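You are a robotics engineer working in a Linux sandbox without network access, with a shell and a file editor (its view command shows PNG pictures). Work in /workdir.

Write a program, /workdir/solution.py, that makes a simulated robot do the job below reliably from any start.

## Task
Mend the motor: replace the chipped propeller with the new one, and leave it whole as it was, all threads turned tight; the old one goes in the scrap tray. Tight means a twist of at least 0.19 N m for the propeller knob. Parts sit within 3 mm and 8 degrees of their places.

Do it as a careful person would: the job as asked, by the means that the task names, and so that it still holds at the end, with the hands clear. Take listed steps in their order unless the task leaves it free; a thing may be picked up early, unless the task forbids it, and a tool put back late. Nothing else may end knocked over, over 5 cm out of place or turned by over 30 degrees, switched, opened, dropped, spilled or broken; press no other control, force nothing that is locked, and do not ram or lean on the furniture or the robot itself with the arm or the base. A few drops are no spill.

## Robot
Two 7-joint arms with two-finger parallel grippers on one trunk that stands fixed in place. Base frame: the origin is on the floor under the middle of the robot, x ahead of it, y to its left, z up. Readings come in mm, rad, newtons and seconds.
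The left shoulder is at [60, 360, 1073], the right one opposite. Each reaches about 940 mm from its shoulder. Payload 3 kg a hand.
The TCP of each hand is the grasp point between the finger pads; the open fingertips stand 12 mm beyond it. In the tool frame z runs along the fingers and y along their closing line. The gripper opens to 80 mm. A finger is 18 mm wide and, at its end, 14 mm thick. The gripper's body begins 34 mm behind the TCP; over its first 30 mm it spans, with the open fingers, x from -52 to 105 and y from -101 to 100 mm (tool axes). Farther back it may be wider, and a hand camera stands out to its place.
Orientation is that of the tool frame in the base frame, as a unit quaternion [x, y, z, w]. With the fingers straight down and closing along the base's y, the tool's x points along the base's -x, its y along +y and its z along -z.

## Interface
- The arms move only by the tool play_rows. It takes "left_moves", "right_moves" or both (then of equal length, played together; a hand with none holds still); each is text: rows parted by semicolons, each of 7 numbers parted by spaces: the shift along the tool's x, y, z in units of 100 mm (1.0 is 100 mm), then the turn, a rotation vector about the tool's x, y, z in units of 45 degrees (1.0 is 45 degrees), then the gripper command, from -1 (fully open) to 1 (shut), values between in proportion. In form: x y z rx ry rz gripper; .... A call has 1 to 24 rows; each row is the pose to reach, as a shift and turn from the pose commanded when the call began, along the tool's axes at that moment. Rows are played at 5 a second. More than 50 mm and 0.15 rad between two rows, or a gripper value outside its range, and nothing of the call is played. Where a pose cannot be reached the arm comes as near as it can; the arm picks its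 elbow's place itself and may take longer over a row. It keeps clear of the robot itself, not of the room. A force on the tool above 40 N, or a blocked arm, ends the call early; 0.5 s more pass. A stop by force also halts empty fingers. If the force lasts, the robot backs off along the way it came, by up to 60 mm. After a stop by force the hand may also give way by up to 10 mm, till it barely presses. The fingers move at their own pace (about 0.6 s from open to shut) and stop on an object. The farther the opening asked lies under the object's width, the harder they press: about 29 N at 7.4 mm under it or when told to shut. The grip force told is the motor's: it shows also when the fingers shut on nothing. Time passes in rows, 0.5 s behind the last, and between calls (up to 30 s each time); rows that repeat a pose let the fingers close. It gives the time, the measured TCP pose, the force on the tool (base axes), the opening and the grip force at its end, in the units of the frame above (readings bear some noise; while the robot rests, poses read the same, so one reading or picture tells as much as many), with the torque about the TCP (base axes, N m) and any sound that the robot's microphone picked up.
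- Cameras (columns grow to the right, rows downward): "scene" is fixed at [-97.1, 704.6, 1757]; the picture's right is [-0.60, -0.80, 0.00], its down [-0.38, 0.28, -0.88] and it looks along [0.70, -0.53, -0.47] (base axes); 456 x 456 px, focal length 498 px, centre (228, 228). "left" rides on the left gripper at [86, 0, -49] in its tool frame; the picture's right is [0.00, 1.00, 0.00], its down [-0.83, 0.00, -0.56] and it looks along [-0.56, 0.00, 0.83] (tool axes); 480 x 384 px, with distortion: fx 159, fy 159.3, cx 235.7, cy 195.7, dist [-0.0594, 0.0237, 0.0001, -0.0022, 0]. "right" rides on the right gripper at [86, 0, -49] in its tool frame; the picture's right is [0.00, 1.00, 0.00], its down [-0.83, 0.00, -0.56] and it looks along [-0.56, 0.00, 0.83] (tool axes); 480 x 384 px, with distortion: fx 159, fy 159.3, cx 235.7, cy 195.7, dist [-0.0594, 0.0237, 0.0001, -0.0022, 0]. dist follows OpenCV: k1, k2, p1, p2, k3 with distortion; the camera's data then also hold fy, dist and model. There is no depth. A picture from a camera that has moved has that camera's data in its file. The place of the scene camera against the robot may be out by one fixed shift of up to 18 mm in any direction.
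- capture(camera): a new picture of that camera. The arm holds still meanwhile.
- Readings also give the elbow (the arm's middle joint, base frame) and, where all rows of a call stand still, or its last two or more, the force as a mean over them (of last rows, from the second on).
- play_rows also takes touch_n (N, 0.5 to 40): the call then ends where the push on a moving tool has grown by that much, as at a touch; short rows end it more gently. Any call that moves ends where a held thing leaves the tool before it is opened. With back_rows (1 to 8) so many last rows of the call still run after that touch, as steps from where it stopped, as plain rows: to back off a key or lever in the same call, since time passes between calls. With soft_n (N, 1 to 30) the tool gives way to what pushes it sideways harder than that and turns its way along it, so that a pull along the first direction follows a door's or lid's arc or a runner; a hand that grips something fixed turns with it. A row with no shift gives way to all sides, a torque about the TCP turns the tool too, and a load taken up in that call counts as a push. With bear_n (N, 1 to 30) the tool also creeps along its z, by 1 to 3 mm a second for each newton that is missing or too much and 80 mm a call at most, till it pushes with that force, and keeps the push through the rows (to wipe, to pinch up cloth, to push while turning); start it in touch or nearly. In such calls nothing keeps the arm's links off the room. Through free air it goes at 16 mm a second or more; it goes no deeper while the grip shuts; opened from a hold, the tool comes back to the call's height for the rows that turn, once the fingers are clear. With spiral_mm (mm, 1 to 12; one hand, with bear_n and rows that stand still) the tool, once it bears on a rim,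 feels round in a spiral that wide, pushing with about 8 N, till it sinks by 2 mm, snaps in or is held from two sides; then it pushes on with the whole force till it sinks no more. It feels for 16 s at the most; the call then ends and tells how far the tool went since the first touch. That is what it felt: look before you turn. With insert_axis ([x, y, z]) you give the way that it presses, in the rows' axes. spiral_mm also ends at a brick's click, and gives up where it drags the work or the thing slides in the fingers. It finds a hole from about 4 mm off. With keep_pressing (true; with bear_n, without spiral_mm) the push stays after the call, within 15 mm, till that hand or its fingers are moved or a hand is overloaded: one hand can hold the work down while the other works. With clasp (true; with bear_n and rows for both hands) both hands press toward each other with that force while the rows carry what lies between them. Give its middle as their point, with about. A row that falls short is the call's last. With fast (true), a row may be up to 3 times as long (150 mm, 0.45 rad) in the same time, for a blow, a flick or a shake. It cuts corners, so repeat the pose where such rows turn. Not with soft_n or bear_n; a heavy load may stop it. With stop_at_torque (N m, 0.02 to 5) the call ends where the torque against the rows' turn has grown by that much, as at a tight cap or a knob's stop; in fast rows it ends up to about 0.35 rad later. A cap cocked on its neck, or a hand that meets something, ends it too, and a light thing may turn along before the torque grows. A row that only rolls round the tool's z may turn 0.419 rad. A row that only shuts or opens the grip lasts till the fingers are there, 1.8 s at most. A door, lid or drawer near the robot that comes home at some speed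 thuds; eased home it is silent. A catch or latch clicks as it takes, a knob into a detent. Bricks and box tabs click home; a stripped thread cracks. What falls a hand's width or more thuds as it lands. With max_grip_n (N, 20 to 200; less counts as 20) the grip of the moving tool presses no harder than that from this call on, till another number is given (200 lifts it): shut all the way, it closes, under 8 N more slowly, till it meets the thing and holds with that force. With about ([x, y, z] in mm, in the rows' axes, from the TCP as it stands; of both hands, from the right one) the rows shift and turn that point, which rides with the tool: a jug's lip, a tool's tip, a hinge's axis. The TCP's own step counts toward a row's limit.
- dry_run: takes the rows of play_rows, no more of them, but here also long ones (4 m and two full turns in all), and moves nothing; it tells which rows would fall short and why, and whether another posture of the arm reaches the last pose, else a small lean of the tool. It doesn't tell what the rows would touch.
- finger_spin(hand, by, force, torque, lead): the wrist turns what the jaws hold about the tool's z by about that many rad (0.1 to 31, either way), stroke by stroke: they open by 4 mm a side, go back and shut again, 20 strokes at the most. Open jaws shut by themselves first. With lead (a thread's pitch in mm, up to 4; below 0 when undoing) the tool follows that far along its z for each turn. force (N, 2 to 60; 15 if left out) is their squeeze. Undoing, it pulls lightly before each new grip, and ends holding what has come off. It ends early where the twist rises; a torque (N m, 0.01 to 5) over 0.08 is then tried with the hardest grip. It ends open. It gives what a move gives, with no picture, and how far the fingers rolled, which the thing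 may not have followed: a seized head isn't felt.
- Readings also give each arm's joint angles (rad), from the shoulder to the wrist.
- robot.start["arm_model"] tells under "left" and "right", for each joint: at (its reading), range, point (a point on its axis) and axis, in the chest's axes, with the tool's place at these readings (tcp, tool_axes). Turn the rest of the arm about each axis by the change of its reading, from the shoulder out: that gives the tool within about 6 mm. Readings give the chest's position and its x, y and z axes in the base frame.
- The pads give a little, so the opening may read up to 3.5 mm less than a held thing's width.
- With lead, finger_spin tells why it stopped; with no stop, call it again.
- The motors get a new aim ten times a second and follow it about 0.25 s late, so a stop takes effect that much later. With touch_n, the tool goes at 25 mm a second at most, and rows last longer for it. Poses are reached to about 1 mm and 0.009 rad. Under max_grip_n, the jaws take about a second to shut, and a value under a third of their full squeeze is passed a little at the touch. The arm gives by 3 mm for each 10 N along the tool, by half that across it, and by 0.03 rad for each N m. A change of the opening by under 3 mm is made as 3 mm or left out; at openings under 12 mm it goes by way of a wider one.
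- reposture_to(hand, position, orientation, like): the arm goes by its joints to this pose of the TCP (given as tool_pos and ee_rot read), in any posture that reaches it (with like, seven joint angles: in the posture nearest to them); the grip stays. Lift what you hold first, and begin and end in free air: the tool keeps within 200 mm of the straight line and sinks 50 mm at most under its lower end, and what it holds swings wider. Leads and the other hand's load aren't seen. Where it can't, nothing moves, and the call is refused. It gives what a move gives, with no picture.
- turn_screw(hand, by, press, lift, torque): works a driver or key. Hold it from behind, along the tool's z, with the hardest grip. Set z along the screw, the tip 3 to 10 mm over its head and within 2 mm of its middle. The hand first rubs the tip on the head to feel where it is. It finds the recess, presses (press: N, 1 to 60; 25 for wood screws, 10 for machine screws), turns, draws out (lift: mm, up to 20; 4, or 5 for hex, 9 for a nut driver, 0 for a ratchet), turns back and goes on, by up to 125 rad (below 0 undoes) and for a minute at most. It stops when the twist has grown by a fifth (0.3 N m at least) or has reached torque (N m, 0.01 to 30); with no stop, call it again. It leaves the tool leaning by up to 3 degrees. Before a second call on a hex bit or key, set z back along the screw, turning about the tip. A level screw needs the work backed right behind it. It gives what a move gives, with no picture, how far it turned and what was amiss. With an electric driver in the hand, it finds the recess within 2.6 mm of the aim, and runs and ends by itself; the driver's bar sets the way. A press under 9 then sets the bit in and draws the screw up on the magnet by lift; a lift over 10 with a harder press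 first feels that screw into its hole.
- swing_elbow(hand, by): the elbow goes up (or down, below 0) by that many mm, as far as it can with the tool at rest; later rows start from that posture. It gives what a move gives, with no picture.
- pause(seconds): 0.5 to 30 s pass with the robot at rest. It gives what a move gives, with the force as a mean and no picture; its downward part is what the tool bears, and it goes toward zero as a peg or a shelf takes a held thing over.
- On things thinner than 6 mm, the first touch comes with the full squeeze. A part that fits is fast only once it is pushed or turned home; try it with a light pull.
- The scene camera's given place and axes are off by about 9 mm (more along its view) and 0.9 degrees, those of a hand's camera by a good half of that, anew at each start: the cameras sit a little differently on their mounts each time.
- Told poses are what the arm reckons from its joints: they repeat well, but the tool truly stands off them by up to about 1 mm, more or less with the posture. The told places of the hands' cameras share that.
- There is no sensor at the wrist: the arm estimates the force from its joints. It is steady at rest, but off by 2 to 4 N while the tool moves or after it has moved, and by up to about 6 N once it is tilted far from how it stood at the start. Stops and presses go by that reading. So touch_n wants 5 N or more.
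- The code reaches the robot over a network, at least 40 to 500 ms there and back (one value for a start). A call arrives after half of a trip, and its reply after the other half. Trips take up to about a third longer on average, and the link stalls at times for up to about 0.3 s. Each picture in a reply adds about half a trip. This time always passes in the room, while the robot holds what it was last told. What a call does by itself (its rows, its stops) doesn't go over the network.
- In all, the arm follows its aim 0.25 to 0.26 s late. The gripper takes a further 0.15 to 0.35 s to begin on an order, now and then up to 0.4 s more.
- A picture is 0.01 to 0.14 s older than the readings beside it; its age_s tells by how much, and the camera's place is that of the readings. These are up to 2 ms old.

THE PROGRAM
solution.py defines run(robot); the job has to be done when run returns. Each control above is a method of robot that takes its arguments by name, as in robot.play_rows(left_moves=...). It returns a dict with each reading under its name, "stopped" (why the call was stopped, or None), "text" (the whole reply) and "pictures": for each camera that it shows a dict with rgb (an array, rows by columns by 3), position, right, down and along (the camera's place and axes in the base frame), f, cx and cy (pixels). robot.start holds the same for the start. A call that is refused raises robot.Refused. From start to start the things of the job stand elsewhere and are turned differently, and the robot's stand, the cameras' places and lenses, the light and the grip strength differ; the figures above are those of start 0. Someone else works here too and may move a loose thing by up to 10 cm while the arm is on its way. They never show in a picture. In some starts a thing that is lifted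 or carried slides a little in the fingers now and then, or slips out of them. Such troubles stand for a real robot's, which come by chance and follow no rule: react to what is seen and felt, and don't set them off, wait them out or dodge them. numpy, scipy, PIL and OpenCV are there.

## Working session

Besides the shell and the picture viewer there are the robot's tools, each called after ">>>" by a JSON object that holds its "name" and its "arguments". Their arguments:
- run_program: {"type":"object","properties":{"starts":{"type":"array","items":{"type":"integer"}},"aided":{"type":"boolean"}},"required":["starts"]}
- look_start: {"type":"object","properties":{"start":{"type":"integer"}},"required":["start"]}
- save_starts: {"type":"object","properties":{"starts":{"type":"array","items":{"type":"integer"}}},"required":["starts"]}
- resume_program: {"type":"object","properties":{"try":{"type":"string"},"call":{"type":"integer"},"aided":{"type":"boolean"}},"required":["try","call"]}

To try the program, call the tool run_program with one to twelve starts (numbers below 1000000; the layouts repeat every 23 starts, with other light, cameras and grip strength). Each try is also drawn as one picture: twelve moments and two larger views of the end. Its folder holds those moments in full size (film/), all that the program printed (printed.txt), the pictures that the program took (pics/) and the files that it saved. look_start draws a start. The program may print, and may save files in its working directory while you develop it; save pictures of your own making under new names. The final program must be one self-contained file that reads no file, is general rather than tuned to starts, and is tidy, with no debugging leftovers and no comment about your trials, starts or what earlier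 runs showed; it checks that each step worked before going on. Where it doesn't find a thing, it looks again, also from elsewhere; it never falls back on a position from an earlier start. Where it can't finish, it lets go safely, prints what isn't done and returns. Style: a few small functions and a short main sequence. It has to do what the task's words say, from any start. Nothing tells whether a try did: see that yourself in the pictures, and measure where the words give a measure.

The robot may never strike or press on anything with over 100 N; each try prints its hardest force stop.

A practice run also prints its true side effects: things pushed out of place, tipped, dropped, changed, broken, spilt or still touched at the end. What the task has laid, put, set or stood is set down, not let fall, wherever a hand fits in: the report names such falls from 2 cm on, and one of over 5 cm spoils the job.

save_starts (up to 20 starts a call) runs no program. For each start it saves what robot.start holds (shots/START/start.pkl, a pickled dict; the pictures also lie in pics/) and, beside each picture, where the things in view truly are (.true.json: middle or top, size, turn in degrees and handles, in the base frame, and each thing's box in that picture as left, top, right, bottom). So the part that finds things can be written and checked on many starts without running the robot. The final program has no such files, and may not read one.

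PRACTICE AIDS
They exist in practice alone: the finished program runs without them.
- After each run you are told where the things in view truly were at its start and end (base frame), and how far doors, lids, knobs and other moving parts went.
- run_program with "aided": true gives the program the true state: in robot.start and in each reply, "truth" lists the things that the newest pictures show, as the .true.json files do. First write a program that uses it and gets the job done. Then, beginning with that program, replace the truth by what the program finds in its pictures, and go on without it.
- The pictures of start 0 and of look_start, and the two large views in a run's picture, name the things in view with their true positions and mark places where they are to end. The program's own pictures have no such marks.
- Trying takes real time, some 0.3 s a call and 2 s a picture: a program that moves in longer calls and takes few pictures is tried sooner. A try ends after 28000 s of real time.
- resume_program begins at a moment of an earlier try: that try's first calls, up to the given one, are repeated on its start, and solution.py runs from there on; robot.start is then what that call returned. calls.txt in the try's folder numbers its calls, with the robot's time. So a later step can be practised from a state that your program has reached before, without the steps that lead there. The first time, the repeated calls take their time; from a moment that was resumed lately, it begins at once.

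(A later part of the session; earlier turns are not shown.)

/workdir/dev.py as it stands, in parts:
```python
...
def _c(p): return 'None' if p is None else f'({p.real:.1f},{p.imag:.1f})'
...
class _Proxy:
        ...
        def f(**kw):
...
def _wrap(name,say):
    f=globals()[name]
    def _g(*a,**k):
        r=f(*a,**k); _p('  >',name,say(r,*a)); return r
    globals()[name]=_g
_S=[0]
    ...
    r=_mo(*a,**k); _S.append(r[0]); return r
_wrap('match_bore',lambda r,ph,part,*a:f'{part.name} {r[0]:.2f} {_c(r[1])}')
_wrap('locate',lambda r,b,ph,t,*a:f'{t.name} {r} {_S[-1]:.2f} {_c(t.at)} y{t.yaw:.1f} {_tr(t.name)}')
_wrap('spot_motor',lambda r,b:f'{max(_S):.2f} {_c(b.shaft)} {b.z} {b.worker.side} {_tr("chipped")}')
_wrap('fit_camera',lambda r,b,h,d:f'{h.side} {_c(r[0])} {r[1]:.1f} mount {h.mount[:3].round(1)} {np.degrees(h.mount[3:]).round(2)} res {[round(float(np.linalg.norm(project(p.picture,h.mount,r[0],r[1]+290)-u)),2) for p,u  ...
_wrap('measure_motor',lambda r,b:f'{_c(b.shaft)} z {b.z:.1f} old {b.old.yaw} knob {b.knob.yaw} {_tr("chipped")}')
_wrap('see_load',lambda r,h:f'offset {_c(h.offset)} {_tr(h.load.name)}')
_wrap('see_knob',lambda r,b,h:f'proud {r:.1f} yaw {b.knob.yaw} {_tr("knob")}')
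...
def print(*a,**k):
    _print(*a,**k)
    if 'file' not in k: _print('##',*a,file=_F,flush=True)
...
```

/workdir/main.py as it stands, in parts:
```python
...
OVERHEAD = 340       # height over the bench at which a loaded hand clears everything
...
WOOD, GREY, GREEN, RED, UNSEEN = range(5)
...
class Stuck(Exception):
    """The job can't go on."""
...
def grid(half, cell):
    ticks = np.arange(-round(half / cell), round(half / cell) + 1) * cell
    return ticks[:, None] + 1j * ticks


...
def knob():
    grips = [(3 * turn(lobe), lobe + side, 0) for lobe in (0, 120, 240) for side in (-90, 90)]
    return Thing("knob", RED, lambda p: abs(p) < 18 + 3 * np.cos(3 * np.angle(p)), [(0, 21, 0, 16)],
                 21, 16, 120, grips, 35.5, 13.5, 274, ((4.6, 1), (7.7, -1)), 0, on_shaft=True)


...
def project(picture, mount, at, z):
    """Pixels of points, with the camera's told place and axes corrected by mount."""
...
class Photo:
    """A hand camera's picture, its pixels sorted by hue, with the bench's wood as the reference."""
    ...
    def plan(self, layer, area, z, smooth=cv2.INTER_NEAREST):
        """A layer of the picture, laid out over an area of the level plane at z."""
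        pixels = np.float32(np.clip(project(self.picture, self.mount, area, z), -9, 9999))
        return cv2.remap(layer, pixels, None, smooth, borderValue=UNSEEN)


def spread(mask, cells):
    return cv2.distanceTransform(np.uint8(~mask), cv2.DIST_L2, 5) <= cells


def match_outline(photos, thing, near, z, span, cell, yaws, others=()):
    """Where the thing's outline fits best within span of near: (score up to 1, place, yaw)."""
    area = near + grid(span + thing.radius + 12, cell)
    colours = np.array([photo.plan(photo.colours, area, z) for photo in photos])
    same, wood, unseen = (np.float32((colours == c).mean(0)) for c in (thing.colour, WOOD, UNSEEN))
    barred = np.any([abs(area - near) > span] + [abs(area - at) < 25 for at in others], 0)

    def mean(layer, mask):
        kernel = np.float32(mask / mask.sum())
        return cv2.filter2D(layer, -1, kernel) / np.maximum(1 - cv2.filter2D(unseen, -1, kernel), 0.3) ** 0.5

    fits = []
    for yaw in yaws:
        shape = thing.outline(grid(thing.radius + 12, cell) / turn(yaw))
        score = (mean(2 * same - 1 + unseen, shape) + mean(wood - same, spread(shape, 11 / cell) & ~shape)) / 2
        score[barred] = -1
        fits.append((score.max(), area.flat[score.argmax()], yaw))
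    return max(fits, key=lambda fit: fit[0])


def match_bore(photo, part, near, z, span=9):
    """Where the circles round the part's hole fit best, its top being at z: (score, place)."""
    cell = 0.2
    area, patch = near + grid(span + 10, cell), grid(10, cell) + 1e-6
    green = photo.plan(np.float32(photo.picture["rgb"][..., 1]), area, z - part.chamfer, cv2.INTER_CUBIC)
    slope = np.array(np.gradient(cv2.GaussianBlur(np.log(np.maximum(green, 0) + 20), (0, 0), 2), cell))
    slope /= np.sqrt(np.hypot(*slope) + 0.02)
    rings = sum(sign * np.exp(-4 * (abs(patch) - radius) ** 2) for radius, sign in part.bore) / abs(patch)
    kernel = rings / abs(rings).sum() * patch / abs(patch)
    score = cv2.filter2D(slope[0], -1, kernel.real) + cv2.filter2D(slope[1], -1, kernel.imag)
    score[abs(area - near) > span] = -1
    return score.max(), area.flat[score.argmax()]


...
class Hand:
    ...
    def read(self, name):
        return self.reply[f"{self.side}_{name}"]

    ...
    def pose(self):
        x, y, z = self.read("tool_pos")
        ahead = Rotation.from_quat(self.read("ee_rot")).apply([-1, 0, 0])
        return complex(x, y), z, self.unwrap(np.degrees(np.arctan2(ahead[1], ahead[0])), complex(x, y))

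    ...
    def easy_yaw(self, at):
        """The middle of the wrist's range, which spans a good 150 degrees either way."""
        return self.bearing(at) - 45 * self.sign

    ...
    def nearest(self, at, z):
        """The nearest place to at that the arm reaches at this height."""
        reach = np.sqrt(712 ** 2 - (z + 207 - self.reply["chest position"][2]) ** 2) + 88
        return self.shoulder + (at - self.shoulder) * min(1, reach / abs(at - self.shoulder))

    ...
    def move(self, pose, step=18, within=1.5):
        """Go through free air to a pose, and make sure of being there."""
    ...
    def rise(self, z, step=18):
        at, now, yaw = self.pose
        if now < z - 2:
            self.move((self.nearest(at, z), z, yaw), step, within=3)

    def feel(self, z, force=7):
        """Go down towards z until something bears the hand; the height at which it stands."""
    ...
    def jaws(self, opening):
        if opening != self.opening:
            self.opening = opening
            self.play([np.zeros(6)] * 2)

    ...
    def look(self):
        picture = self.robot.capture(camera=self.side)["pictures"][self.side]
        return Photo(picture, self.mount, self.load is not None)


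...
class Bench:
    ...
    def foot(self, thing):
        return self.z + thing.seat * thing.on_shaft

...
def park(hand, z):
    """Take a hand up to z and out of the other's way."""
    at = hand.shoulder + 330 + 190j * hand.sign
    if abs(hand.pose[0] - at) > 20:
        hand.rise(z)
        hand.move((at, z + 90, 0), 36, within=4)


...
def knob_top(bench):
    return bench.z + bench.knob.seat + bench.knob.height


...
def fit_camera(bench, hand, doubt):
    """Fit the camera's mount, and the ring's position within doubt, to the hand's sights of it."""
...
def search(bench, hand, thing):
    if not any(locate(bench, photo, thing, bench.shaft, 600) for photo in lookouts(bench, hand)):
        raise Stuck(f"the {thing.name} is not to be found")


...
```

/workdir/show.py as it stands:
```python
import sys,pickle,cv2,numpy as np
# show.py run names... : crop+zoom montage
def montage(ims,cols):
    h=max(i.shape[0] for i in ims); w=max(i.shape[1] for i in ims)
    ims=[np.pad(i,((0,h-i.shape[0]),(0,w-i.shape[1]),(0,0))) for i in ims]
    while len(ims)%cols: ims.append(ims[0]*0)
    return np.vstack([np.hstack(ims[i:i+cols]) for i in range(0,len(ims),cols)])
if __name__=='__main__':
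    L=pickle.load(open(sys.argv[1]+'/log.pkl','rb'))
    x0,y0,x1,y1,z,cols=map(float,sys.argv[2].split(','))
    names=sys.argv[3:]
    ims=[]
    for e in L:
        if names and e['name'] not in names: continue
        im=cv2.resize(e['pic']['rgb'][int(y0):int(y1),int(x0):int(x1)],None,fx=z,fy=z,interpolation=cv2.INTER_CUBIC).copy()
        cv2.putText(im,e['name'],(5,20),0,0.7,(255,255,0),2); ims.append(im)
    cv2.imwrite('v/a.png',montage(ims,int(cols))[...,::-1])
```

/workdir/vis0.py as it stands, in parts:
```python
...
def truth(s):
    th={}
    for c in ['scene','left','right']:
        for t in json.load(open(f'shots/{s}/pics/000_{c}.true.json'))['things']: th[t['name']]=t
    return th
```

```bash
cd /workdir && sed -n 312,525p main.py
```

```text
        """Open the jaws a little, note where the load stays, and draw the fingers up off it."""
        part, self.load = self.load, None
        at, z, yaw = self.pose
        part.at, part.yaw = at + self.offset * turn(yaw), yaw + self.twist
        self.jaws(part.width + 16)
        self.rise(z + 40, 10)

    def roll(self, degrees, rows, **options):
        """Turn the load clockwise about its own axis; whether that was stopped."""
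        return self.play([(0, 0, 0, 0, 0, degrees * i / rows) for i in range(1, rows + 1)],
                         about=[float(-self.offset.real), float(self.offset.imag), 0], **options)

    def spin(self, turns, **options):
        """Turn the knob on its 1 mm thread, stroke by stroke; why that stopped, if it did."""
        self.reply = self.robot.finger_spin(hand=self.side, by=2 * np.pi * turns, force=30,
                                            lead=float(np.sign(turns)), **options)
        self.aim = self.pose
        self.opening = 0 if self.read("grasp_force") > 8 else min(self.read("width"), 80)
        return self.reply["stopped"] or ""

    def look(self):
        picture = self.robot.capture(camera=self.side)["pictures"][self.side]
        return Photo(picture, self.mount, self.load is not None)


# ---------------------------------------------------------------- the work place

class Bench:
    """The hands, and what is known of the bench and the things on it."""

    def __init__(self, robot):
        self.hands = self.worker, self.helper = Hand(robot, "left"), Hand(robot, "right")
        self.knob, self.washer, self.tray = knob(), washer(), tray()
        self.old, self.new = propeller("chipped propeller", True), propeller("new propeller", False)
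        self.things = [self.knob, self.washer, self.old, self.new, self.tray]
        self.z = self.shaft = self.yaw = None   # the top's height, the motor's place and turn
        self.card = []                          # solids of the instruction card
        self.area = self.room = None            # places on the top, and the bare wood round each

    def foot(self, thing):
        return self.z + thing.seat * thing.on_shaft

    def reaches(self, hand, at):
        return abs(hand.nearest(at, self.z + 35) - at) < 0.1

    def clearance(self, hand, poses, rise=0, but=None):
        """For each pose, the gap between all else and the hand with its load, swept up by rise."""
        solids = placed(MOTOR, self.shaft, self.z, self.yaw) + self.card
        for thing in self.things:
            if thing.at is not None and thing not in (but, hand.load):
                solids += placed(thing.solids, thing.at, self.foot(thing), thing.yaw)
        own = GRIPPER + [(side * 48j, 13, -12, 34) for side in (-1, 1)]
        if hand.load:
            own += placed(hand.load.solids, hand.offset, -hand.load.hold, hand.twist)
        wrist = [(complex(p.real, -hand.sign * p.imag), *size) for p, *size in WRIST]
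        a = np.array([placed(own, *pose) + placed(wrist, *pose[:2], hand.bearing(pose[0])) for pose in poses])
        a, b = a.transpose(2, 0, 1)[..., None], np.array(solids).T
        gaps = [abs(a[0] - b[0]) - (a[1] + b[1]).real, (a[2] - b[3]).real, (b[2] - a[3]).real - rise]
        return np.max(gaps, 0).min((1, 2))


def way_up(bench, hand, pose):
    """The clearest way from a pose to the height overhead: aside if need be, then up."""
    at, z, yaw = pose
    top = max(z, bench.z + OVERHEAD)
    ways = []
    for shift in [0] + [far * turn(angle) for far in (30, 70) for angle in range(0, 360, 45)]:
        low, high = (hand.nearest(at + shift, z), z, yaw), (hand.nearest(at + shift, top), top, yaw)
        gaps = np.minimum(bench.clearance(hand, line(pose, low, 15) + line(low, high, 20)), 20)
        ways.append((gaps.min() + gaps.mean() - abs(shift) / 30, [low, high]))
        if gaps.min() == 20:
            break
    return max(ways, key=lambda way: way[0])[1]


def travel(bench, hand, pose, within=1.5):
    """Go to a pose: straight if that is clear, else over the top of everything."""
    gaps = bench.clearance(hand, [hand.pose] + line(hand.pose, pose, 15))
    if gaps.min() < min(20, gaps[0] - 2, gaps[-1] - 2):
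        way = way_up(bench, hand, hand.pose) + way_up(bench, hand, pose)[::-1]
    else:
        way = []
    for via in way + [pose]:
        step = 36 if min(via[1], hand.pose[1]) > bench.z + OVERHEAD - 5 else 18
        if via is pose or via != pose and max(abs(a - b) for a, b in zip(via, hand.pose)) > 3:
            hand.move(via, step, within if via is pose else 4)


def park(hand, z):
    """Take a hand up to z and out of the other's way."""
    at = hand.shoulder + 330 + 190j * hand.sign
    if abs(hand.pose[0] - at) > 20:
        hand.rise(z)
        hand.move((at, z + 90, 0), 36, within=4)


def call_up(bench, hand):
    for other in bench.hands:
        if other is not hand:
            park(other, bench.z + OVERHEAD)


# ---------------------------------------------------------------- finding things

def spot_motor(bench):
    """Find the knob roughly, where the lines of sight of both hands to a red spot meet."""
    for ahead, aside, z in ((580, 0, 1235), (520, 120, 1290), (520, -120, 1290)):
        for hand in sorted(bench.hands, key=lambda hand: hand.sign * (hand.pose[0].imag - aside)):
            hand.move((complex(ahead, aside + 230 * hand.sign), z, 0), 36, within=4)
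        photos = [hand.look() for hand in bench.hands]
        fits = [(*match_outline(photos, bench.knob, complex(ahead + 150, aside), height, 330, 3, [0]), height)
                for height in range(950, 1120, 8)]
        score, at, _, height = max(fits, key=lambda fit: fit[0])
        if score > 0.1:
            bench.shaft, bench.z = at, height - bench.knob.seat - bench.knob.height / 2
            bench.worker, bench.helper = sorted(bench.hands, key=lambda hand: abs(at - hand.shoulder))
            return
    raise Stuck("the motor's knob is not to be seen")


def knob_top(bench):
    return bench.z + bench.knob.seat + bench.knob.height


def sight_knob(bench, hand, views):
    """Note the pixel of the knob's brass ring from each view (height over it, turn of the wrist)."""
    part, top = bench.knob, knob_top(bench)
    for height, swing in views:
        at = hand.nearest(bench.shaft, top + height)
        hand.move((at, top + height, hand.easy_yaw(at) + swing * hand.sign), 36, within=4)
        photo = hand.look()
        score, at = match_bore(photo, part, match_outline([photo], part, bench.shaft, top, 50, 1.5, [0])[1], top, 16)
        if score > 0.2:
            hand.sights.append((photo, project(photo.picture, hand.mount, at, top)))


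def fit_camera(bench, hand, doubt):
    """Fit the camera's mount, and the ring's position within doubt, to the hand's sights of it."""
    if len(hand.sights) < 3:
        raise Stuck(f"the {hand.side} camera doesn't make out the knob")
    guess = np.r_[bench.shaft.real, bench.shaft.imag, knob_top(bench), np.zeros(6)]
    scale = np.r_[doubt, [4] * 3, [0.008] * 3]

    def misfit(steps):
        x, y, z, *mount = guess + steps * scale
        return np.concatenate([steps] + [(project(photo.picture, mount, complex(x, y), z) - pixel) / 0.4
                                         for photo, pixel in hand.sights])

    x, y, z, *hand.mount[:] = guess + least_squares(misfit, np.zeros(9), loss="soft_l1", f_scale=2).x * scale
    return complex(x, y), z - bench.knob.seat - bench.knob.height


def measure_motor(bench):
    """Measure the shaft's place, its height (by touch) and the parts' turns; set both cameras true."""
    worker, helper = bench.worker, bench.helper
    park(worker, bench.z + OVERHEAD)
    sight_knob(bench, helper, [(110, 45), (70, 125), (70, -30), (100, -75), (70, -115)])
    park(helper, bench.z + OVERHEAD + 20)
    sight_knob(bench, worker, [(130, 45), (70, 135), (70, 45), (70, -45)])
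    bench.shaft, bench.z = fit_camera(bench, worker, (20, 20, 20))
    worker.jaws(8)
    worker.move((bench.shaft, knob_top(bench) + 32, worker.pose[2]))
    touch = worker.feel(knob_top(bench) - 5) - 12
    if abs(touch - knob_top(bench)) > 12:
        raise Stuck("the knob isn't felt where it was seen")
    bench.z += touch - knob_top(bench)
    worker.rise(touch + 32)
    worker.jaws(80)
    sight_knob(bench, worker, [(32, -45), (32, -135), (32, 45), (32, 135)])
    bench.shaft = fit_camera(bench, worker, (20, 20, 0.1))[0]
    fit_camera(bench, helper, (1, 1, 1))
    photos = [photo for photo, _ in worker.sights]
    for part in (bench.knob, bench.washer, bench.old):
        part.at = bench.shaft
        part.yaw = match_outline(photos, part, part.at, bench.foot(part) + part.height / 2, 0, part.radius / 80,
                                 np.arange(-part.period, 0))[2]
    bench.yaw = bench.old.yaw + 90


def locate(bench, photo, thing, near, span):
    """Look for a thing lying on the bench within span of near, and note its pose; whether it is there."""
    others = [other.at for other in bench.things if other.colour == thing.colour and other is not thing
              and other.at is not None and not other.on_shaft]
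    z, step = bench.z + thing.height / 2, 10 if thing.radius > 50 else 30
    _, at, yaw = match_outline([photo], thing, near, z, span, 5 if thing.radius > 50 else 2.5,
                               np.arange(0, thing.period, step), others)
    score, at, yaw = match_outline([photo], thing, at, z, 8, thing.radius / 70, yaw + np.linspace(-step, step, 31))
    if score < 0.55:
        return False
    if thing.grips and np.linalg.norm(photo.picture["position"] - np.array([at.real, at.imag, z])) < 190:
        score, at = match_bore(photo, thing, at, bench.z + thing.height)
        if score < 0.2:
            return False
    thing.at, thing.yaw = at, yaw
    return True


def lookouts(bench, hand):
    """Yield photos of the bench from one place overhead after another."""
    for shift in (-130 + 170j, -130 - 170j, -260, -60 + 380j, 60 + 120j, 60 - 120j, -260 - 250j):
        at = bench.shaft + complex(shift.real, shift.imag * hand.sign) * turn(bench.yaw)
        travel(bench, hand, (hand.nearest(at, bench.z + OVERHEAD + 40), bench.z + OVERHEAD + 40, 0), within=4)
        if not hand.load:
            hand.jaws(80)
        yield hand.look()


def search(bench, hand, thing):
    if not any(locate(bench, photo, thing, bench.shaft, 600) for photo in lookouts(bench, hand)):
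        raise Stuck(f"the {thing.name} is not to be found")


def survey(bench, hand):
    """Map the bench from overhead: bare wood, the card that leans behind the motor, the loose things."""
```

```bash
cd /workdir && ls runs/011* && cat runs/011*/trace.txt | cut -c1-220 && python3 show.py runs/011_start2 0,0,480,384,1,3
```

```text
bench.pkl
calls.txt
film
film.png
log.pkl
pics
printed.txt
solution.py
trace.txt
1 spot_motor l t2 [579.3, 230.1, 1235.4] y-0.1 F [-0.3, -0.7, 0.3] Tz 0.1 w 80.0 0.0   
2 spot_motor r t3 [579.8, -229.9, 1235.4] y0.0 F [0.7, 1.6, -2.4] Tz -0.01 w 80.0 0.0   
3 spot_motor capture left
4 spot_motor capture right
  > spot_motor 0.39 (727.0,-57.0) 724.0 right T[714.0, -58.0, 983.0] y-88.0 t0
5 measure_motor/park r t7 [390.3, -550.2, 1153.4] y-0.0 F [1.8, -0.1, -1.6] Tz 0.09 w 80.0 0.0   
6 measure_motor/sight_knob l t9 [697.5, -37.7, 1123.6] y-32.0 F [-0.4, 1.5, 1.4] Tz 0.08 w 80.0 0.0   
7 measure_motor/sight_knob capture left
  > match_bore knob 0.35 (720.8,-62.2)
8 measure_motor/sight_knob l t12 [709.8, -46.2, 1085.1] y48.3 F [0.6, -0.6, 0.9] Tz 0.09 w 80.0 0.0   
9 measure_motor/sight_knob capture left
  > match_bore knob 0.44 (717.8,-52.1)
10 measure_motor/sight_knob l t17 [709.3, -45.6, 1084.3] y-107.2 F [0.5, 0.0, 1.1] Tz 0.06 w 80.0 0.1   
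11 measure_motor/sight_knob capture left
  > match_bore knob 0.40 (712.2,-66.5)
12 measure_motor/sight_knob l t20 [700.7, -40.6, 1113.6] y-152.1 F [0.7, -0.4, -0.9] Tz 0.18 w 80.0 0.1   
13 measure_motor/sight_knob capture left
  > match_bore knob 0.37 (708.0,-63.0)
14 measure_motor/sight_knob l t22 [709.7, -45.4, 1084.2] y167.9 F [0.9, -1.0, 0.4] Tz 0.1 w 80.0 0.1   
15 measure_motor/sight_knob capture left
  > match_bore knob 0.45 (705.8,-57.6)
16 measure_motor/park l t27 [439.1, 459.2, 1160.2] y-29.5 F [0.9, -0.7, 0.6] Tz 0.12 w 80.0 0.0   
17 measure_motor/park l t29 [390.1, 550.3, 1174.0] y0.1 F [-0.4, 0.8, 1.0] Tz 0.14 w 80.0 0.1   
18 measure_motor/sight_knob r t33 [726.5, -56.8, 1145.0] y24.4 F [-0.2, -0.7, -0.1] Tz -0.05 w 80.0 0.0   
19 measure_motor/sight_knob capture right
  > match_bore knob 0.47 (724.7,-57.1)
20 measure_motor/sight_knob r t36 [727.4, -57.0, 1084.2] y-65.8 F [1.7, 1.0, 0.8] Tz 0.08 w 80.0 0.0   
21 measure_motor/sight_knob capture right
  > match_bore knob 0.17 (712.2,-52.4)
22 measure_motor/sight_knob r t40 [727.1, -57.2, 1084.5] y24.5 F [1.4, 0.7, 0.0] Tz 0.11 w 80.0 0.1   
23 measure_motor/sight_knob capture right
  > match_bore knob 0.39 (728.1,-54.9)
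24 measure_motor/sight_knob r t43 [727.2, -56.8, 1083.9] y114.7 F [0.7, 1.7, 0.4] Tz -0.05 w 80.0 0.0   
25 measure_motor/sight_knob capture right
  > match_bore knob 0.19 (724.0,-59.1)
## Stopped: the right camera doesn't make out the knob. Not done: find the motor, take the knob off, take the washer off, scrap the chipped propeller, fit the new propeller, put the washer back, put the knob back, tighte
26 let_go/park r t48 [391.0, -549.2, 1154.0] y0.0 F [1.0, 0.0, 0.5] Tz -0.19 w 80.0 0.0   
```

View /workdir/v/a.png

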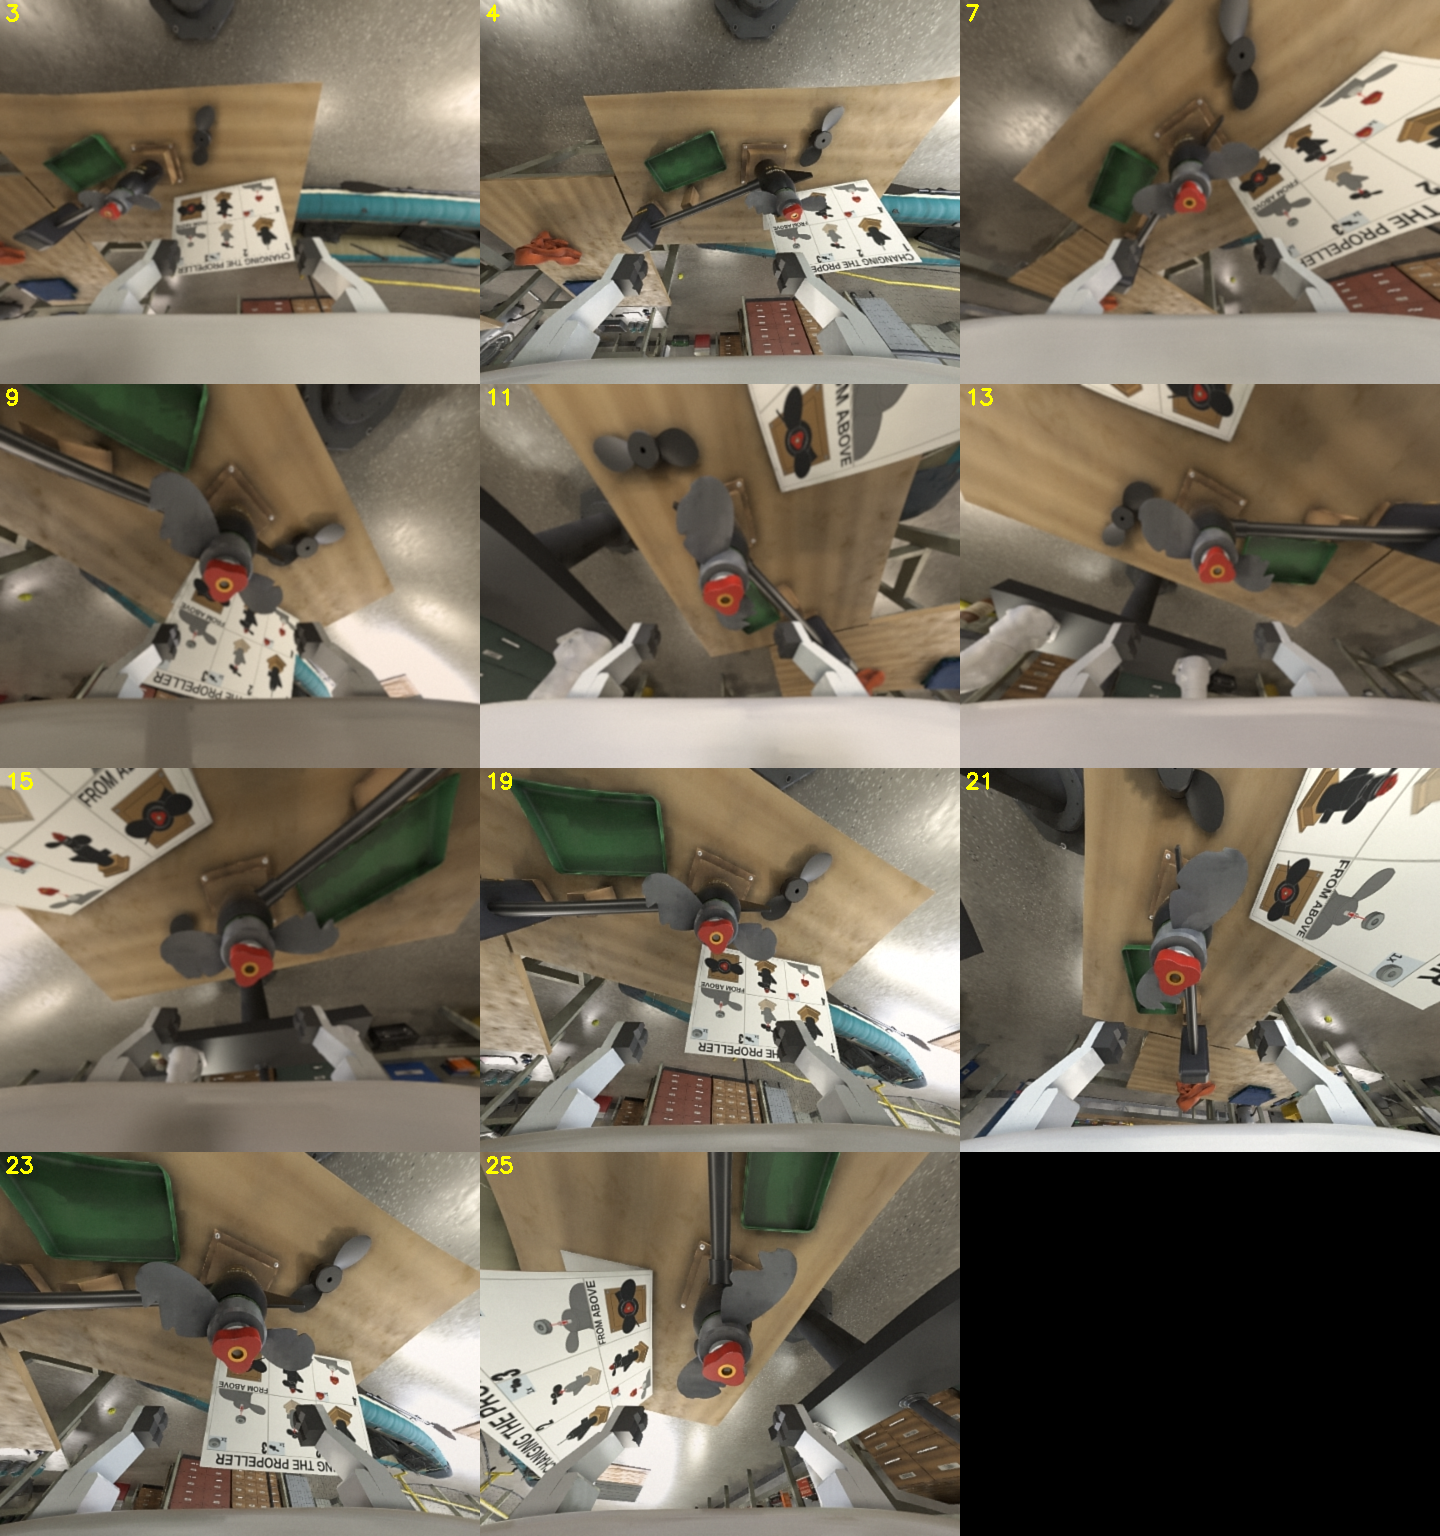

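```bash
cd /workdir && cat > h1.py <<'EOF'
import pickle,sys,time
from main import *
L=pickle.load(open('runs/011_start2/log.pkl','rb'))
k=knob()
for e in L[2:]:
    ph=Photo(e['pic'],np.zeros(6),False)
    out=[]
    for top in (1006,1014,1022,1030,1038,1046):
        s0,a0,_=match_outline([ph],k,727-57j,top,50,1.5,[0])
        s,a=match_bore(ph,k,a0,top,16)
        out.append(f'{top}: {s0:.2f} {s:.2f} ({a.real:.1f},{a.imag:.1f})')
    print(e['name'],' | '.join(out))
phs=[Photo(e['pic'],np.zeros(6),False) for e in L[:2]]
for h in range(980,1060,6):
    print(h,match_outline(phs,k,730+0j,h,330,3,[0]))
EOF
python3 h1.py
```

```text
7 1006: 0.32 0.33 (725.7,-65.9) | 1014: 0.36 0.35 (720.8,-62.2) | 1022: 0.39 0.36 (715.9,-58.7) | 1030: 0.42 0.35 (711.1,-55.3) | 1038: 0.42 0.32 (706.2,-51.7) | 1046: 0.42 0.25 (701.5,-48.3)
9 1006: 0.18 0.35 (721.8,-48.9) | 1014: 0.25 0.44 (717.8,-52.1) | 1022: 0.28 0.46 (713.4,-56.0) | 1030: 0.30 0.43 (709.1,-59.8) | 1038: 0.30 0.31 (704.8,-63.6) | 1046: 0.24 0.15 (701.2,-83.8)
11 1006: 0.35 0.36 (710.5,-73.3) | 1014: 0.33 0.40 (712.2,-66.5) | 1022: 0.39 0.41 (713.7,-59.8) | 1030: 0.38 0.39 (715.2,-52.8) | 1038: 0.37 0.30 (716.7,-46.0) | 1046: 0.34 0.13 (726.3,-33.2)
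13 1006: 0.34 0.34 (704.3,-66.3) | 1014: 0.38 0.37 (708.0,-63.0) | 1022: 0.42 0.38 (711.6,-59.6) | 1030: 0.40 0.38 (715.4,-56.2) | 1038: 0.41 0.33 (718.9,-52.8) | 1046: 0.38 0.24 (722.6,-49.5)
15 1006: 0.28 0.41 (700.0,-57.3) | 1014: 0.33 0.45 (705.8,-57.6) | 1022: 0.35 0.46 (711.6,-58.0) | 1030: 0.36 0.42 (717.5,-58.4) | 1038: 0.34 0.32 (723.4,-58.8) | 1046: 0.30 0.14 (735.6,-51.0)
19 1006: 0.18 0.39 (728.1,-55.6) | 1014: 0.23 0.47 (724.7,-57.1) | 1022: 0.27 0.53 (721.3,-58.7) | 1030: 0.30 0.56 (717.8,-60.2) | 1038: 0.33 0.56 (714.4,-61.7) | 1046: 0.31 0.50 (711.1,-63.3)
21 1006: 0.28 0.15 (702.8,-57.0) | 1014: 0.26 0.17 (712.2,-52.4) | 1022: 0.25 0.20 (710.8,-47.5) | 1030: 0.30 0.55 (711.1,-62.7) | 1038: 0.31 0.54 (709.7,-56.2) | 1046: 0.33 0.38 (708.1,-49.6)
23 1006: 0.29 0.17 (712.9,-64.5) | 1014: 0.26 0.39 (728.1,-54.9) | 1022: 0.23 0.55 (722.8,-57.6) | 1030: 0.30 0.64 (717.4,-60.1) | 1038: 0.34 0.58 (712.1,-62.7) | 1046: 0.31 0.38 (706.5,-65.4)
25 1006: 0.31 0.16 (721.4,-54.4) | 1014: 0.26 0.19 (724.0,-59.1) | 1022: 0.24 0.55 (711.4,-47.1) | 1030: 0.31 0.64 (715.0,-53.4) | 1038: 0.37 0.60 (718.8,-59.8) | 1046: 0.38 0.42 (722.3,-66.1)
980 (np.float32(0.24154332), np.complex128(835-81j), 0)
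986 (np.float32(0.23965438), np.complex128(829-81j), 0)
992 (np.float32(0.23719141), np.complex128(823-84j), 0)
998 (np.float32(0.37449393), np.complex128(730-57j), 0)
1004 (np.float32(0.38978857), np.complex128(730-57j), 0)
1010 (np.float32(0.3280477), np.complex128(727-54j), 0)
1016 (np.float32(0.27125508), np.complex128(724-54j), 0)
1022 (np.float32(0.23534626), np.complex128(790-99j), 0)
1028 (np.float32(0.23419785), np.complex128(784-102j), 0)
1034 (np.float32(0.23075409), np.complex128(778-102j), 0)
1040 (np.float32(0.23510857), np.complex128(772-105j), 0)
1046 (np.float32(0.22035378), np.complex128(766-108j), 0)
1052 (np.float32(0.19671555), np.complex128(760-108j), 0)
1058 (np.float32(0.19218335), np.complex128(751+0j), 0)
```

```bash
cd /workdir && sed -n 1,60p vis0.py && cat > h2.py <<'EOF'
import pickle,sys,time
from main import *
from vis0 import truth
def spot(photos,near):
    area = near + grid(330, 3)
    fits=[]
    for height in range(950,1120,6):
        reds=[np.float32(p.plan(p.colours,area,height)==RED) for p in photos]
        score=np.min([cv2.GaussianBlur(r,(0,0),4)-1.5*cv2.GaussianBlur(r,(0,0),14) for r in reds],0)
        fits.append((score.max(),area.flat[score.argmax()],height))
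    best=max(fits,key=lambda f:f[0])
    second=max([f for f in fits if abs(f[1]-best[1])>60]+[(0,0,0)],key=lambda f:f[0])
    return best,second
L=pickle.load(open('runs/011_start2/log.pkl','rb'))
print(spot([Photo(e['pic'],np.zeros(6),False) for e in L[:2]],730))
for s in range(23):
    st=pickle.load(open(f'shots/{s}/start.pkl','rb'))
    ph=[Photo(st['pictures'][k],np.zeros(6),False) for k in ('left','right')]
    T=truth(s)
    print(s,spot(ph,730),[v.get('centre') for k,v in T.items() if 'chipped' in k])
EOF
python3 h2.py 2>&1 | sed 's/np.float32//g; s/np.complex128//g'
```

```text
import numpy as np, cv2, pickle, json
from scipy.spatial.transform import Rotation
from scipy.optimize import least_squares
from show import montage
np.set_printoptions(precision=2,suppress=True,linewidth=200)
class View:
    def __init__(s,pic,mount=np.zeros(6)):
        s.pic=pic; s.rgb=pic['rgb']
        told=np.column_stack([pic['right'],pic['down'],pic['along']])
        s.axes=told@Rotation.from_rotvec(mount[3:]).as_matrix(); s.eye=np.asarray(pic['position'])+told@mount[:3]
        s.K=np.array([[pic['f'],0,pic['cx']],[0,pic.get('fy',pic['f']),pic['cy']],[0,0,1.]]); s.dist=np.asarray(pic.get('dist',np.zeros(5)),float)
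    def project(s,P):
        q=(np.asarray(P)-s.eye)@s.axes; z=np.maximum(q[...,2],1e-3); x,y=q[...,0]/z,q[...,1]/z
        k1,k2,p1,p2,k3=s.dist; r=x*x+y*y; g=1+r*(k1+r*(k2+r*k3))
        return np.stack([x*g+2*p1*x*y+p2*(r+2*x*x),y*g+p1*(r+2*y*y)+2*p2*x*y],-1)*np.diag(s.K)[:2]+s.K[:2,2]
    def ray(s,px):
        x=cv2.undistortPoints(np.array(px,float).reshape(1,1,2),s.K,s.dist).ravel()
        d=s.axes@[*x,1]; return d/np.linalg.norm(d)
    def plan(s,c,half,res,yaw=0):
        t=np.arange(-half,half+res/2,res); X,Y=np.meshgrid(t,t,indexing='ij'); a=np.radians(yaw)
        P=np.stack([X*np.cos(a)-Y*np.sin(a),X*np.sin(a)+Y*np.cos(a),0*X],-1)+c
        return cv2.remap(s.rgb,np.clip(s.project(P),-9,9999).astype(np.float32),None,cv2.INTER_CUBIC)
def truth(s):
    th={}
    for c in ['scene','left','right']:
        for t in json.load(open(f'shots/{s}/pics/000_{c}.true.json'))['things']: th[t['name']]=t
    return th
(((0.5525814), (727-57j), 1004), ((0.11584811), (760+120j), 968))
0 (((0.37460595), (754+132j), 1022), ((0.2650097), (844+198j), 950)) [[764.0, 123.0, 983.0]]
1 (((0.1429553), (709+249j), 968), ((0.0), (400-330j), 1004)) [[728.0, 70.0, 983.0]]
2 (((0.53381264), (730-57j), 998), ((0.059255395), (625+9j), 1118)) [[714.0, -58.0, 983.0]]
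3 (((0.48082972), (673-66j), 1022), ((0.06829533), (667-6j), 1076)) [[679.0, -63.0, 983.0]]
4 (((0.5216137), (721+81j), 1016), ((0.21306458), (796+153j), 956)) [[720.0, 86.0, 983.0]]
5 (((0.21951209), (667-105j), 1034), ((0.07871281), (733+33j), 986)) [[693.0, -112.0, 983.0]]
6 (((0.51062554), (694-21j), 1016), ((0.08888395), (613+39j), 1088)) [[693.0, -18.0, 983.0]]
7 (((0.48516065), (736+42j), 1016), ((0.16658506), (808+15j), 962)) [[733.0, 50.0, 983.0]]
8 (((0.5359796), (679+93j), 1010), ((0.06990534), (736+222j), 974)) [[676.0, 90.0, 983.0]]
9 (((0.49925092), (688+96j), 1010), ((0.18881577), (736+156j), 968)) [[690.0, 90.0, 983.0]]
10 (((0.53253573), (733-27j), 1022), ((0.24238035), (814+39j), 950)) [[738.0, -29.0, 983.0]]
11 (((0.0), (400-330j), 950), (0, 0, 0)) [[715.0, 7.0, 983.0]]
12 (((0.5304771), (709+99j), 1010), ((0.05303375), (625+141j), 1082)) [[709.0, 100.0, 983.0]]
13 (((0.21579129), (700+330j), 998), ((0.13685282), (676+129j), 1016)) [[699.0, 127.0, 983.0]]
14 (((0.0), (400-330j), 950), (0, 0, 0)) [[732.0, -83.0, 983.0]]
15 (((0.13264835), (724+300j), 992), ((0.0), (400-330j), 950)) [[781.0, 153.0, 983.0]]
16 (((0.5345252), (676-57j), 1028), ((0.113461815), (724+153j), 986)) [[682.0, -58.0, 983.0]]
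17 (((0.22450212), (673+108j), 1028), ((0.0), (400-330j), 950)) [[700.0, 114.0, 983.0]]
18 (((0.48618007), (751+39j), 1010), ((0.018250015), (808+213j), 962)) [[747.0, 37.0, 983.0]]
19 (((0.0), (400-330j), 950), (0, 0, 0)) [[749.0, -175.0, 983.0]]
20 (((0.5056989), (748-57j), 1016), ((0.18143605), (826-84j), 956)) [[751.0, -53.0, 983.0]]
21 (((0.5078815), (715-45j), 1010), ((0.107599705), (775-72j), 980)) [[713.0, -52.0, 983.0]]
22 (((0.5208093), (775+150j), 1016), ((0.09530539), (697+201j), 1112)) [[786.0, 150.0, 983.0]]
```

```bash
cd /workdir && cat > ed.py <<'EOF'
import re
def sub_def(name,new,path='main.py',indent=''):
    """replace a top-level def (or method, with indent) by new text"""
    s=open(path).read()
    m=re.search(rf'^{indent}def {name}\(.*?(?=^\n*{indent}(?:def |class |@|# ---)|^\n*(?:def |class |@|# ---|[A-Z_]+ =)|\Z)',s,re.S|re.M)
    assert m,name
    open(path,'w').write(s[:m.start()]+new.lstrip('\n')+s[m.end():])
def rep(a,b,path='main.py'):
    s=open(path).read(); assert s.count(a)==1,(s.count(a),a)
    open(path,'w').write(s.replace(a,b))
EOF
python3 - <<'EOF'
from ed import *
sub_def('spot_motor','''
def spot_motor(bench):
    """Find the knob roughly, where the lines of sight of both hands to a red spot meet."""
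    for ahead, aside, z in ((580, 0, 1235), (540, 130, 1270), (540, -130, 1270), (650, 0, 1200)):
        for hand in sorted(bench.hands, key=lambda hand: hand.sign * (hand.pose[0].imag - aside)):
            hand.move((complex(ahead, aside + 230 * hand.sign), z, 0), 36, within=4)
        photos, area, fits = [hand.look() for hand in bench.hands], complex(ahead + 150, aside) + grid(330, 3), []
        for height in range(950, 1120, 6):
            reds = [np.float32(photo.plan(photo.colours, area, height) == RED) for photo in photos]
            score = np.min([blur(red, 4) - 1.5 * blur(red, 14) for red in reds], 0)
            fits.append((score.max(), area.flat[score.argmax()], height))
        score, at, height = best(fits)
        if score > 0.35:
            bench.shaft, bench.z = at, height - bench.knob.seat
            bench.worker, bench.helper = sorted(bench.hands, key=lambda hand: abs(at - hand.shoulder))
            return
    raise Stuck("the motor's knob is not to be seen")
''')
sub_def('sight_knob','''
def sight_knob(bench, hand, views, doubt):
    """Sight the knob's brass ring from views (height over it, turn of the wrist); in how many it showed."""
    part, before = bench.knob, len(hand.sights)
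    for height, swing in views:
        top = knob_top(bench)
        at = hand.nearest(bench.shaft, top + height)
        hand.move((at, top + height, hand.easy_yaw(at) + swing * hand.sign), 36, within=4)
        photo = hand.look()
        score, at, z = best((*match_bore(photo, part, match_outline([photo], part, bench.shaft, z - 8, 50, 1.5)[1],
                                         z, 14), z) for z in top + np.linspace(-1.5, 1.5, 7) * doubt)
        if score > 0.25:
            hand.sights.append((photo, project(photo.picture, hand.mount, at, z)))
            bench.shaft, bench.z = fit_camera(bench, hand, (15, 15, doubt))
    return len(hand.sights) - before
''')
rep('''    if len(hand.sights) < 3:
        raise Stuck(f"the {hand.side} camera doesn't make out the knob")
''','')
sub_def('measure_motor','''
def measure_motor(bench):
    """Measure the shaft's place, its height (by touch) and the parts' turns; set both cameras true."""
    worker, helper = bench.worker, bench.helper
    park(worker, bench.z + OVERHEAD + 30)
    sight_knob(bench, helper, [(110, 45), (90, 125), (70, -30), (100, -75), (70, -115)], 15)
    park(helper, bench.z + OVERHEAD + 30)
    if sight_knob(bench, worker, [(130, 45), (70, 135), (70, 45), (70, -45)], 8) < 3:
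        raise Stuck("the knob's ring is not to be made out")
    worker.jaws(8)
    worker.move((bench.shaft, knob_top(bench) + 32, worker.pose[2]))
    touch = worker.feel(knob_top(bench) - 5) - 12
    if abs(touch - knob_top(bench)) > 12:
        raise Stuck("the knob isn't felt where it was seen")
    bench.z += touch - knob_top(bench)
    worker.rise(touch + 32)
    worker.jaws(80)
    sight_knob(bench, worker, [(32, -45), (32, -135), (32, 45), (32, 135)], 0.05)
    fit_camera(bench, helper, (1, 1, 1))
    photos = [photo for photo, _ in worker.sights]
    for part in (bench.knob, bench.washer, bench.old):
        part.at = bench.shaft
        part.yaw = match_outline(photos, part, part.at, bench.foot(part) + part.height / 2, 0, part.radius / 80,
                                 np.arange(-part.period, 0))[2]
    bench.yaw = bench.old.yaw + 90
''')
rep('''def spread(mask, cells):''','''def blur(layer, cells):
    return cv2.GaussianBlur(layer, (0, 0), cells)


def best(fits):
    return max(fits, key=lambda fit: fit[0])


def spread(mask, cells):''')
rep("cell, yaws, others=()):","cell, yaws=(0,), others=()):")
rep("    return max(fits, key=lambda fit: fit[0])\n\n\ndef match_bore","    return best(fits)\n\n\ndef match_bore")
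rep("cv2.GaussianBlur(np.log(np.maximum(green, 0) + 20), (0, 0), 2)","blur(np.log(np.maximum(green, 0) + 20), 2)")
rep("max(ways, key=lambda way: way[0])[1]","best(ways)[1]")
rep("_wrap('match_bore',lambda r,ph,part,*a:f'{part.name} {r[0]:.2f} {_c(r[1])}')\n","""_mb=match_bore; _SB=[0]
def match_bore(*a,**k):
    r=_mb(*a,**k); _SB.append(r[0]); return r
""",'dev.py')
rep("{r} {_S[-1]:.2f} {_c(t.at)}","{r} {_S[-1]:.2f} bore {_SB[-1]:.2f} {_c(t.at)}",'dev.py')
rep("f'{h.side} {_c(r[0])}","f'{h.side} bore {max(_SB[-7:]):.2f} {_c(r[0])}",'dev.py')
rep("f'offset {_c","f'bore {_SB[-1]:.2f} offset {_c",'dev.py')
EOF
cat > mk2.sh <<'EOF'
#!/bin/bash
cat main.py dev.py > solution.py && python3 -m py_compile solution.py && python3 -m pyflakes main.py 2>/dev/null; true
EOF
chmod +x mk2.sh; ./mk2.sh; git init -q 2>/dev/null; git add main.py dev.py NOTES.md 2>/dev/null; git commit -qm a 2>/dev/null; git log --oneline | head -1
```

```text
bash: git: command not found
```

>>> {"name": "run_program", "arguments": {"starts": [2], "aided": true}}

```text
start 2: the program ran to its end; ended at 444 s after 128 calls; force stops 0; side effects: prop old on the floor; picture: runs/012_start2/film.png
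truly, at the start (base frame, mm): new propeller middle [621.0, 119.0, 760.0], turned 169.0 degrees; propeller knob middle [714.0, -61.0, 1022.0], turned -88.0 degrees; chipped propeller middle [714.0, -58.0, 983.0], turned -88.0 degrees; scrap tray top [711.0, -329.0, 744.0], turned -68.0 degrees
truly, at the end (base frame, mm): new propeller middle [621.0, 119.0, 760.0], turned 169.0 degrees; anode washer middle [537.0, -301.0, 745.0], turned -43.0 degrees; propeller knob middle [551.0, -181.0, 748.0], turned 80.0 degrees; chipped propeller middle [254.0, -172.0, 20.0], turned -139.0 degrees; scrap tray top [711.0, -329.0, 744.0], turned -68.0 degrees
Done: find the motor.
Done: take the knob off.
Done: take the washer off.
Trying again: something lies under the chipped propeller.
Trying again: the chipped propeller lies out of the right hand's reach.
Stopped: the chipped propeller is out of reach. Not done: scrap the chipped propeller, fit the new propeller, put the washer back, put the knob back, tighten the knob.
```

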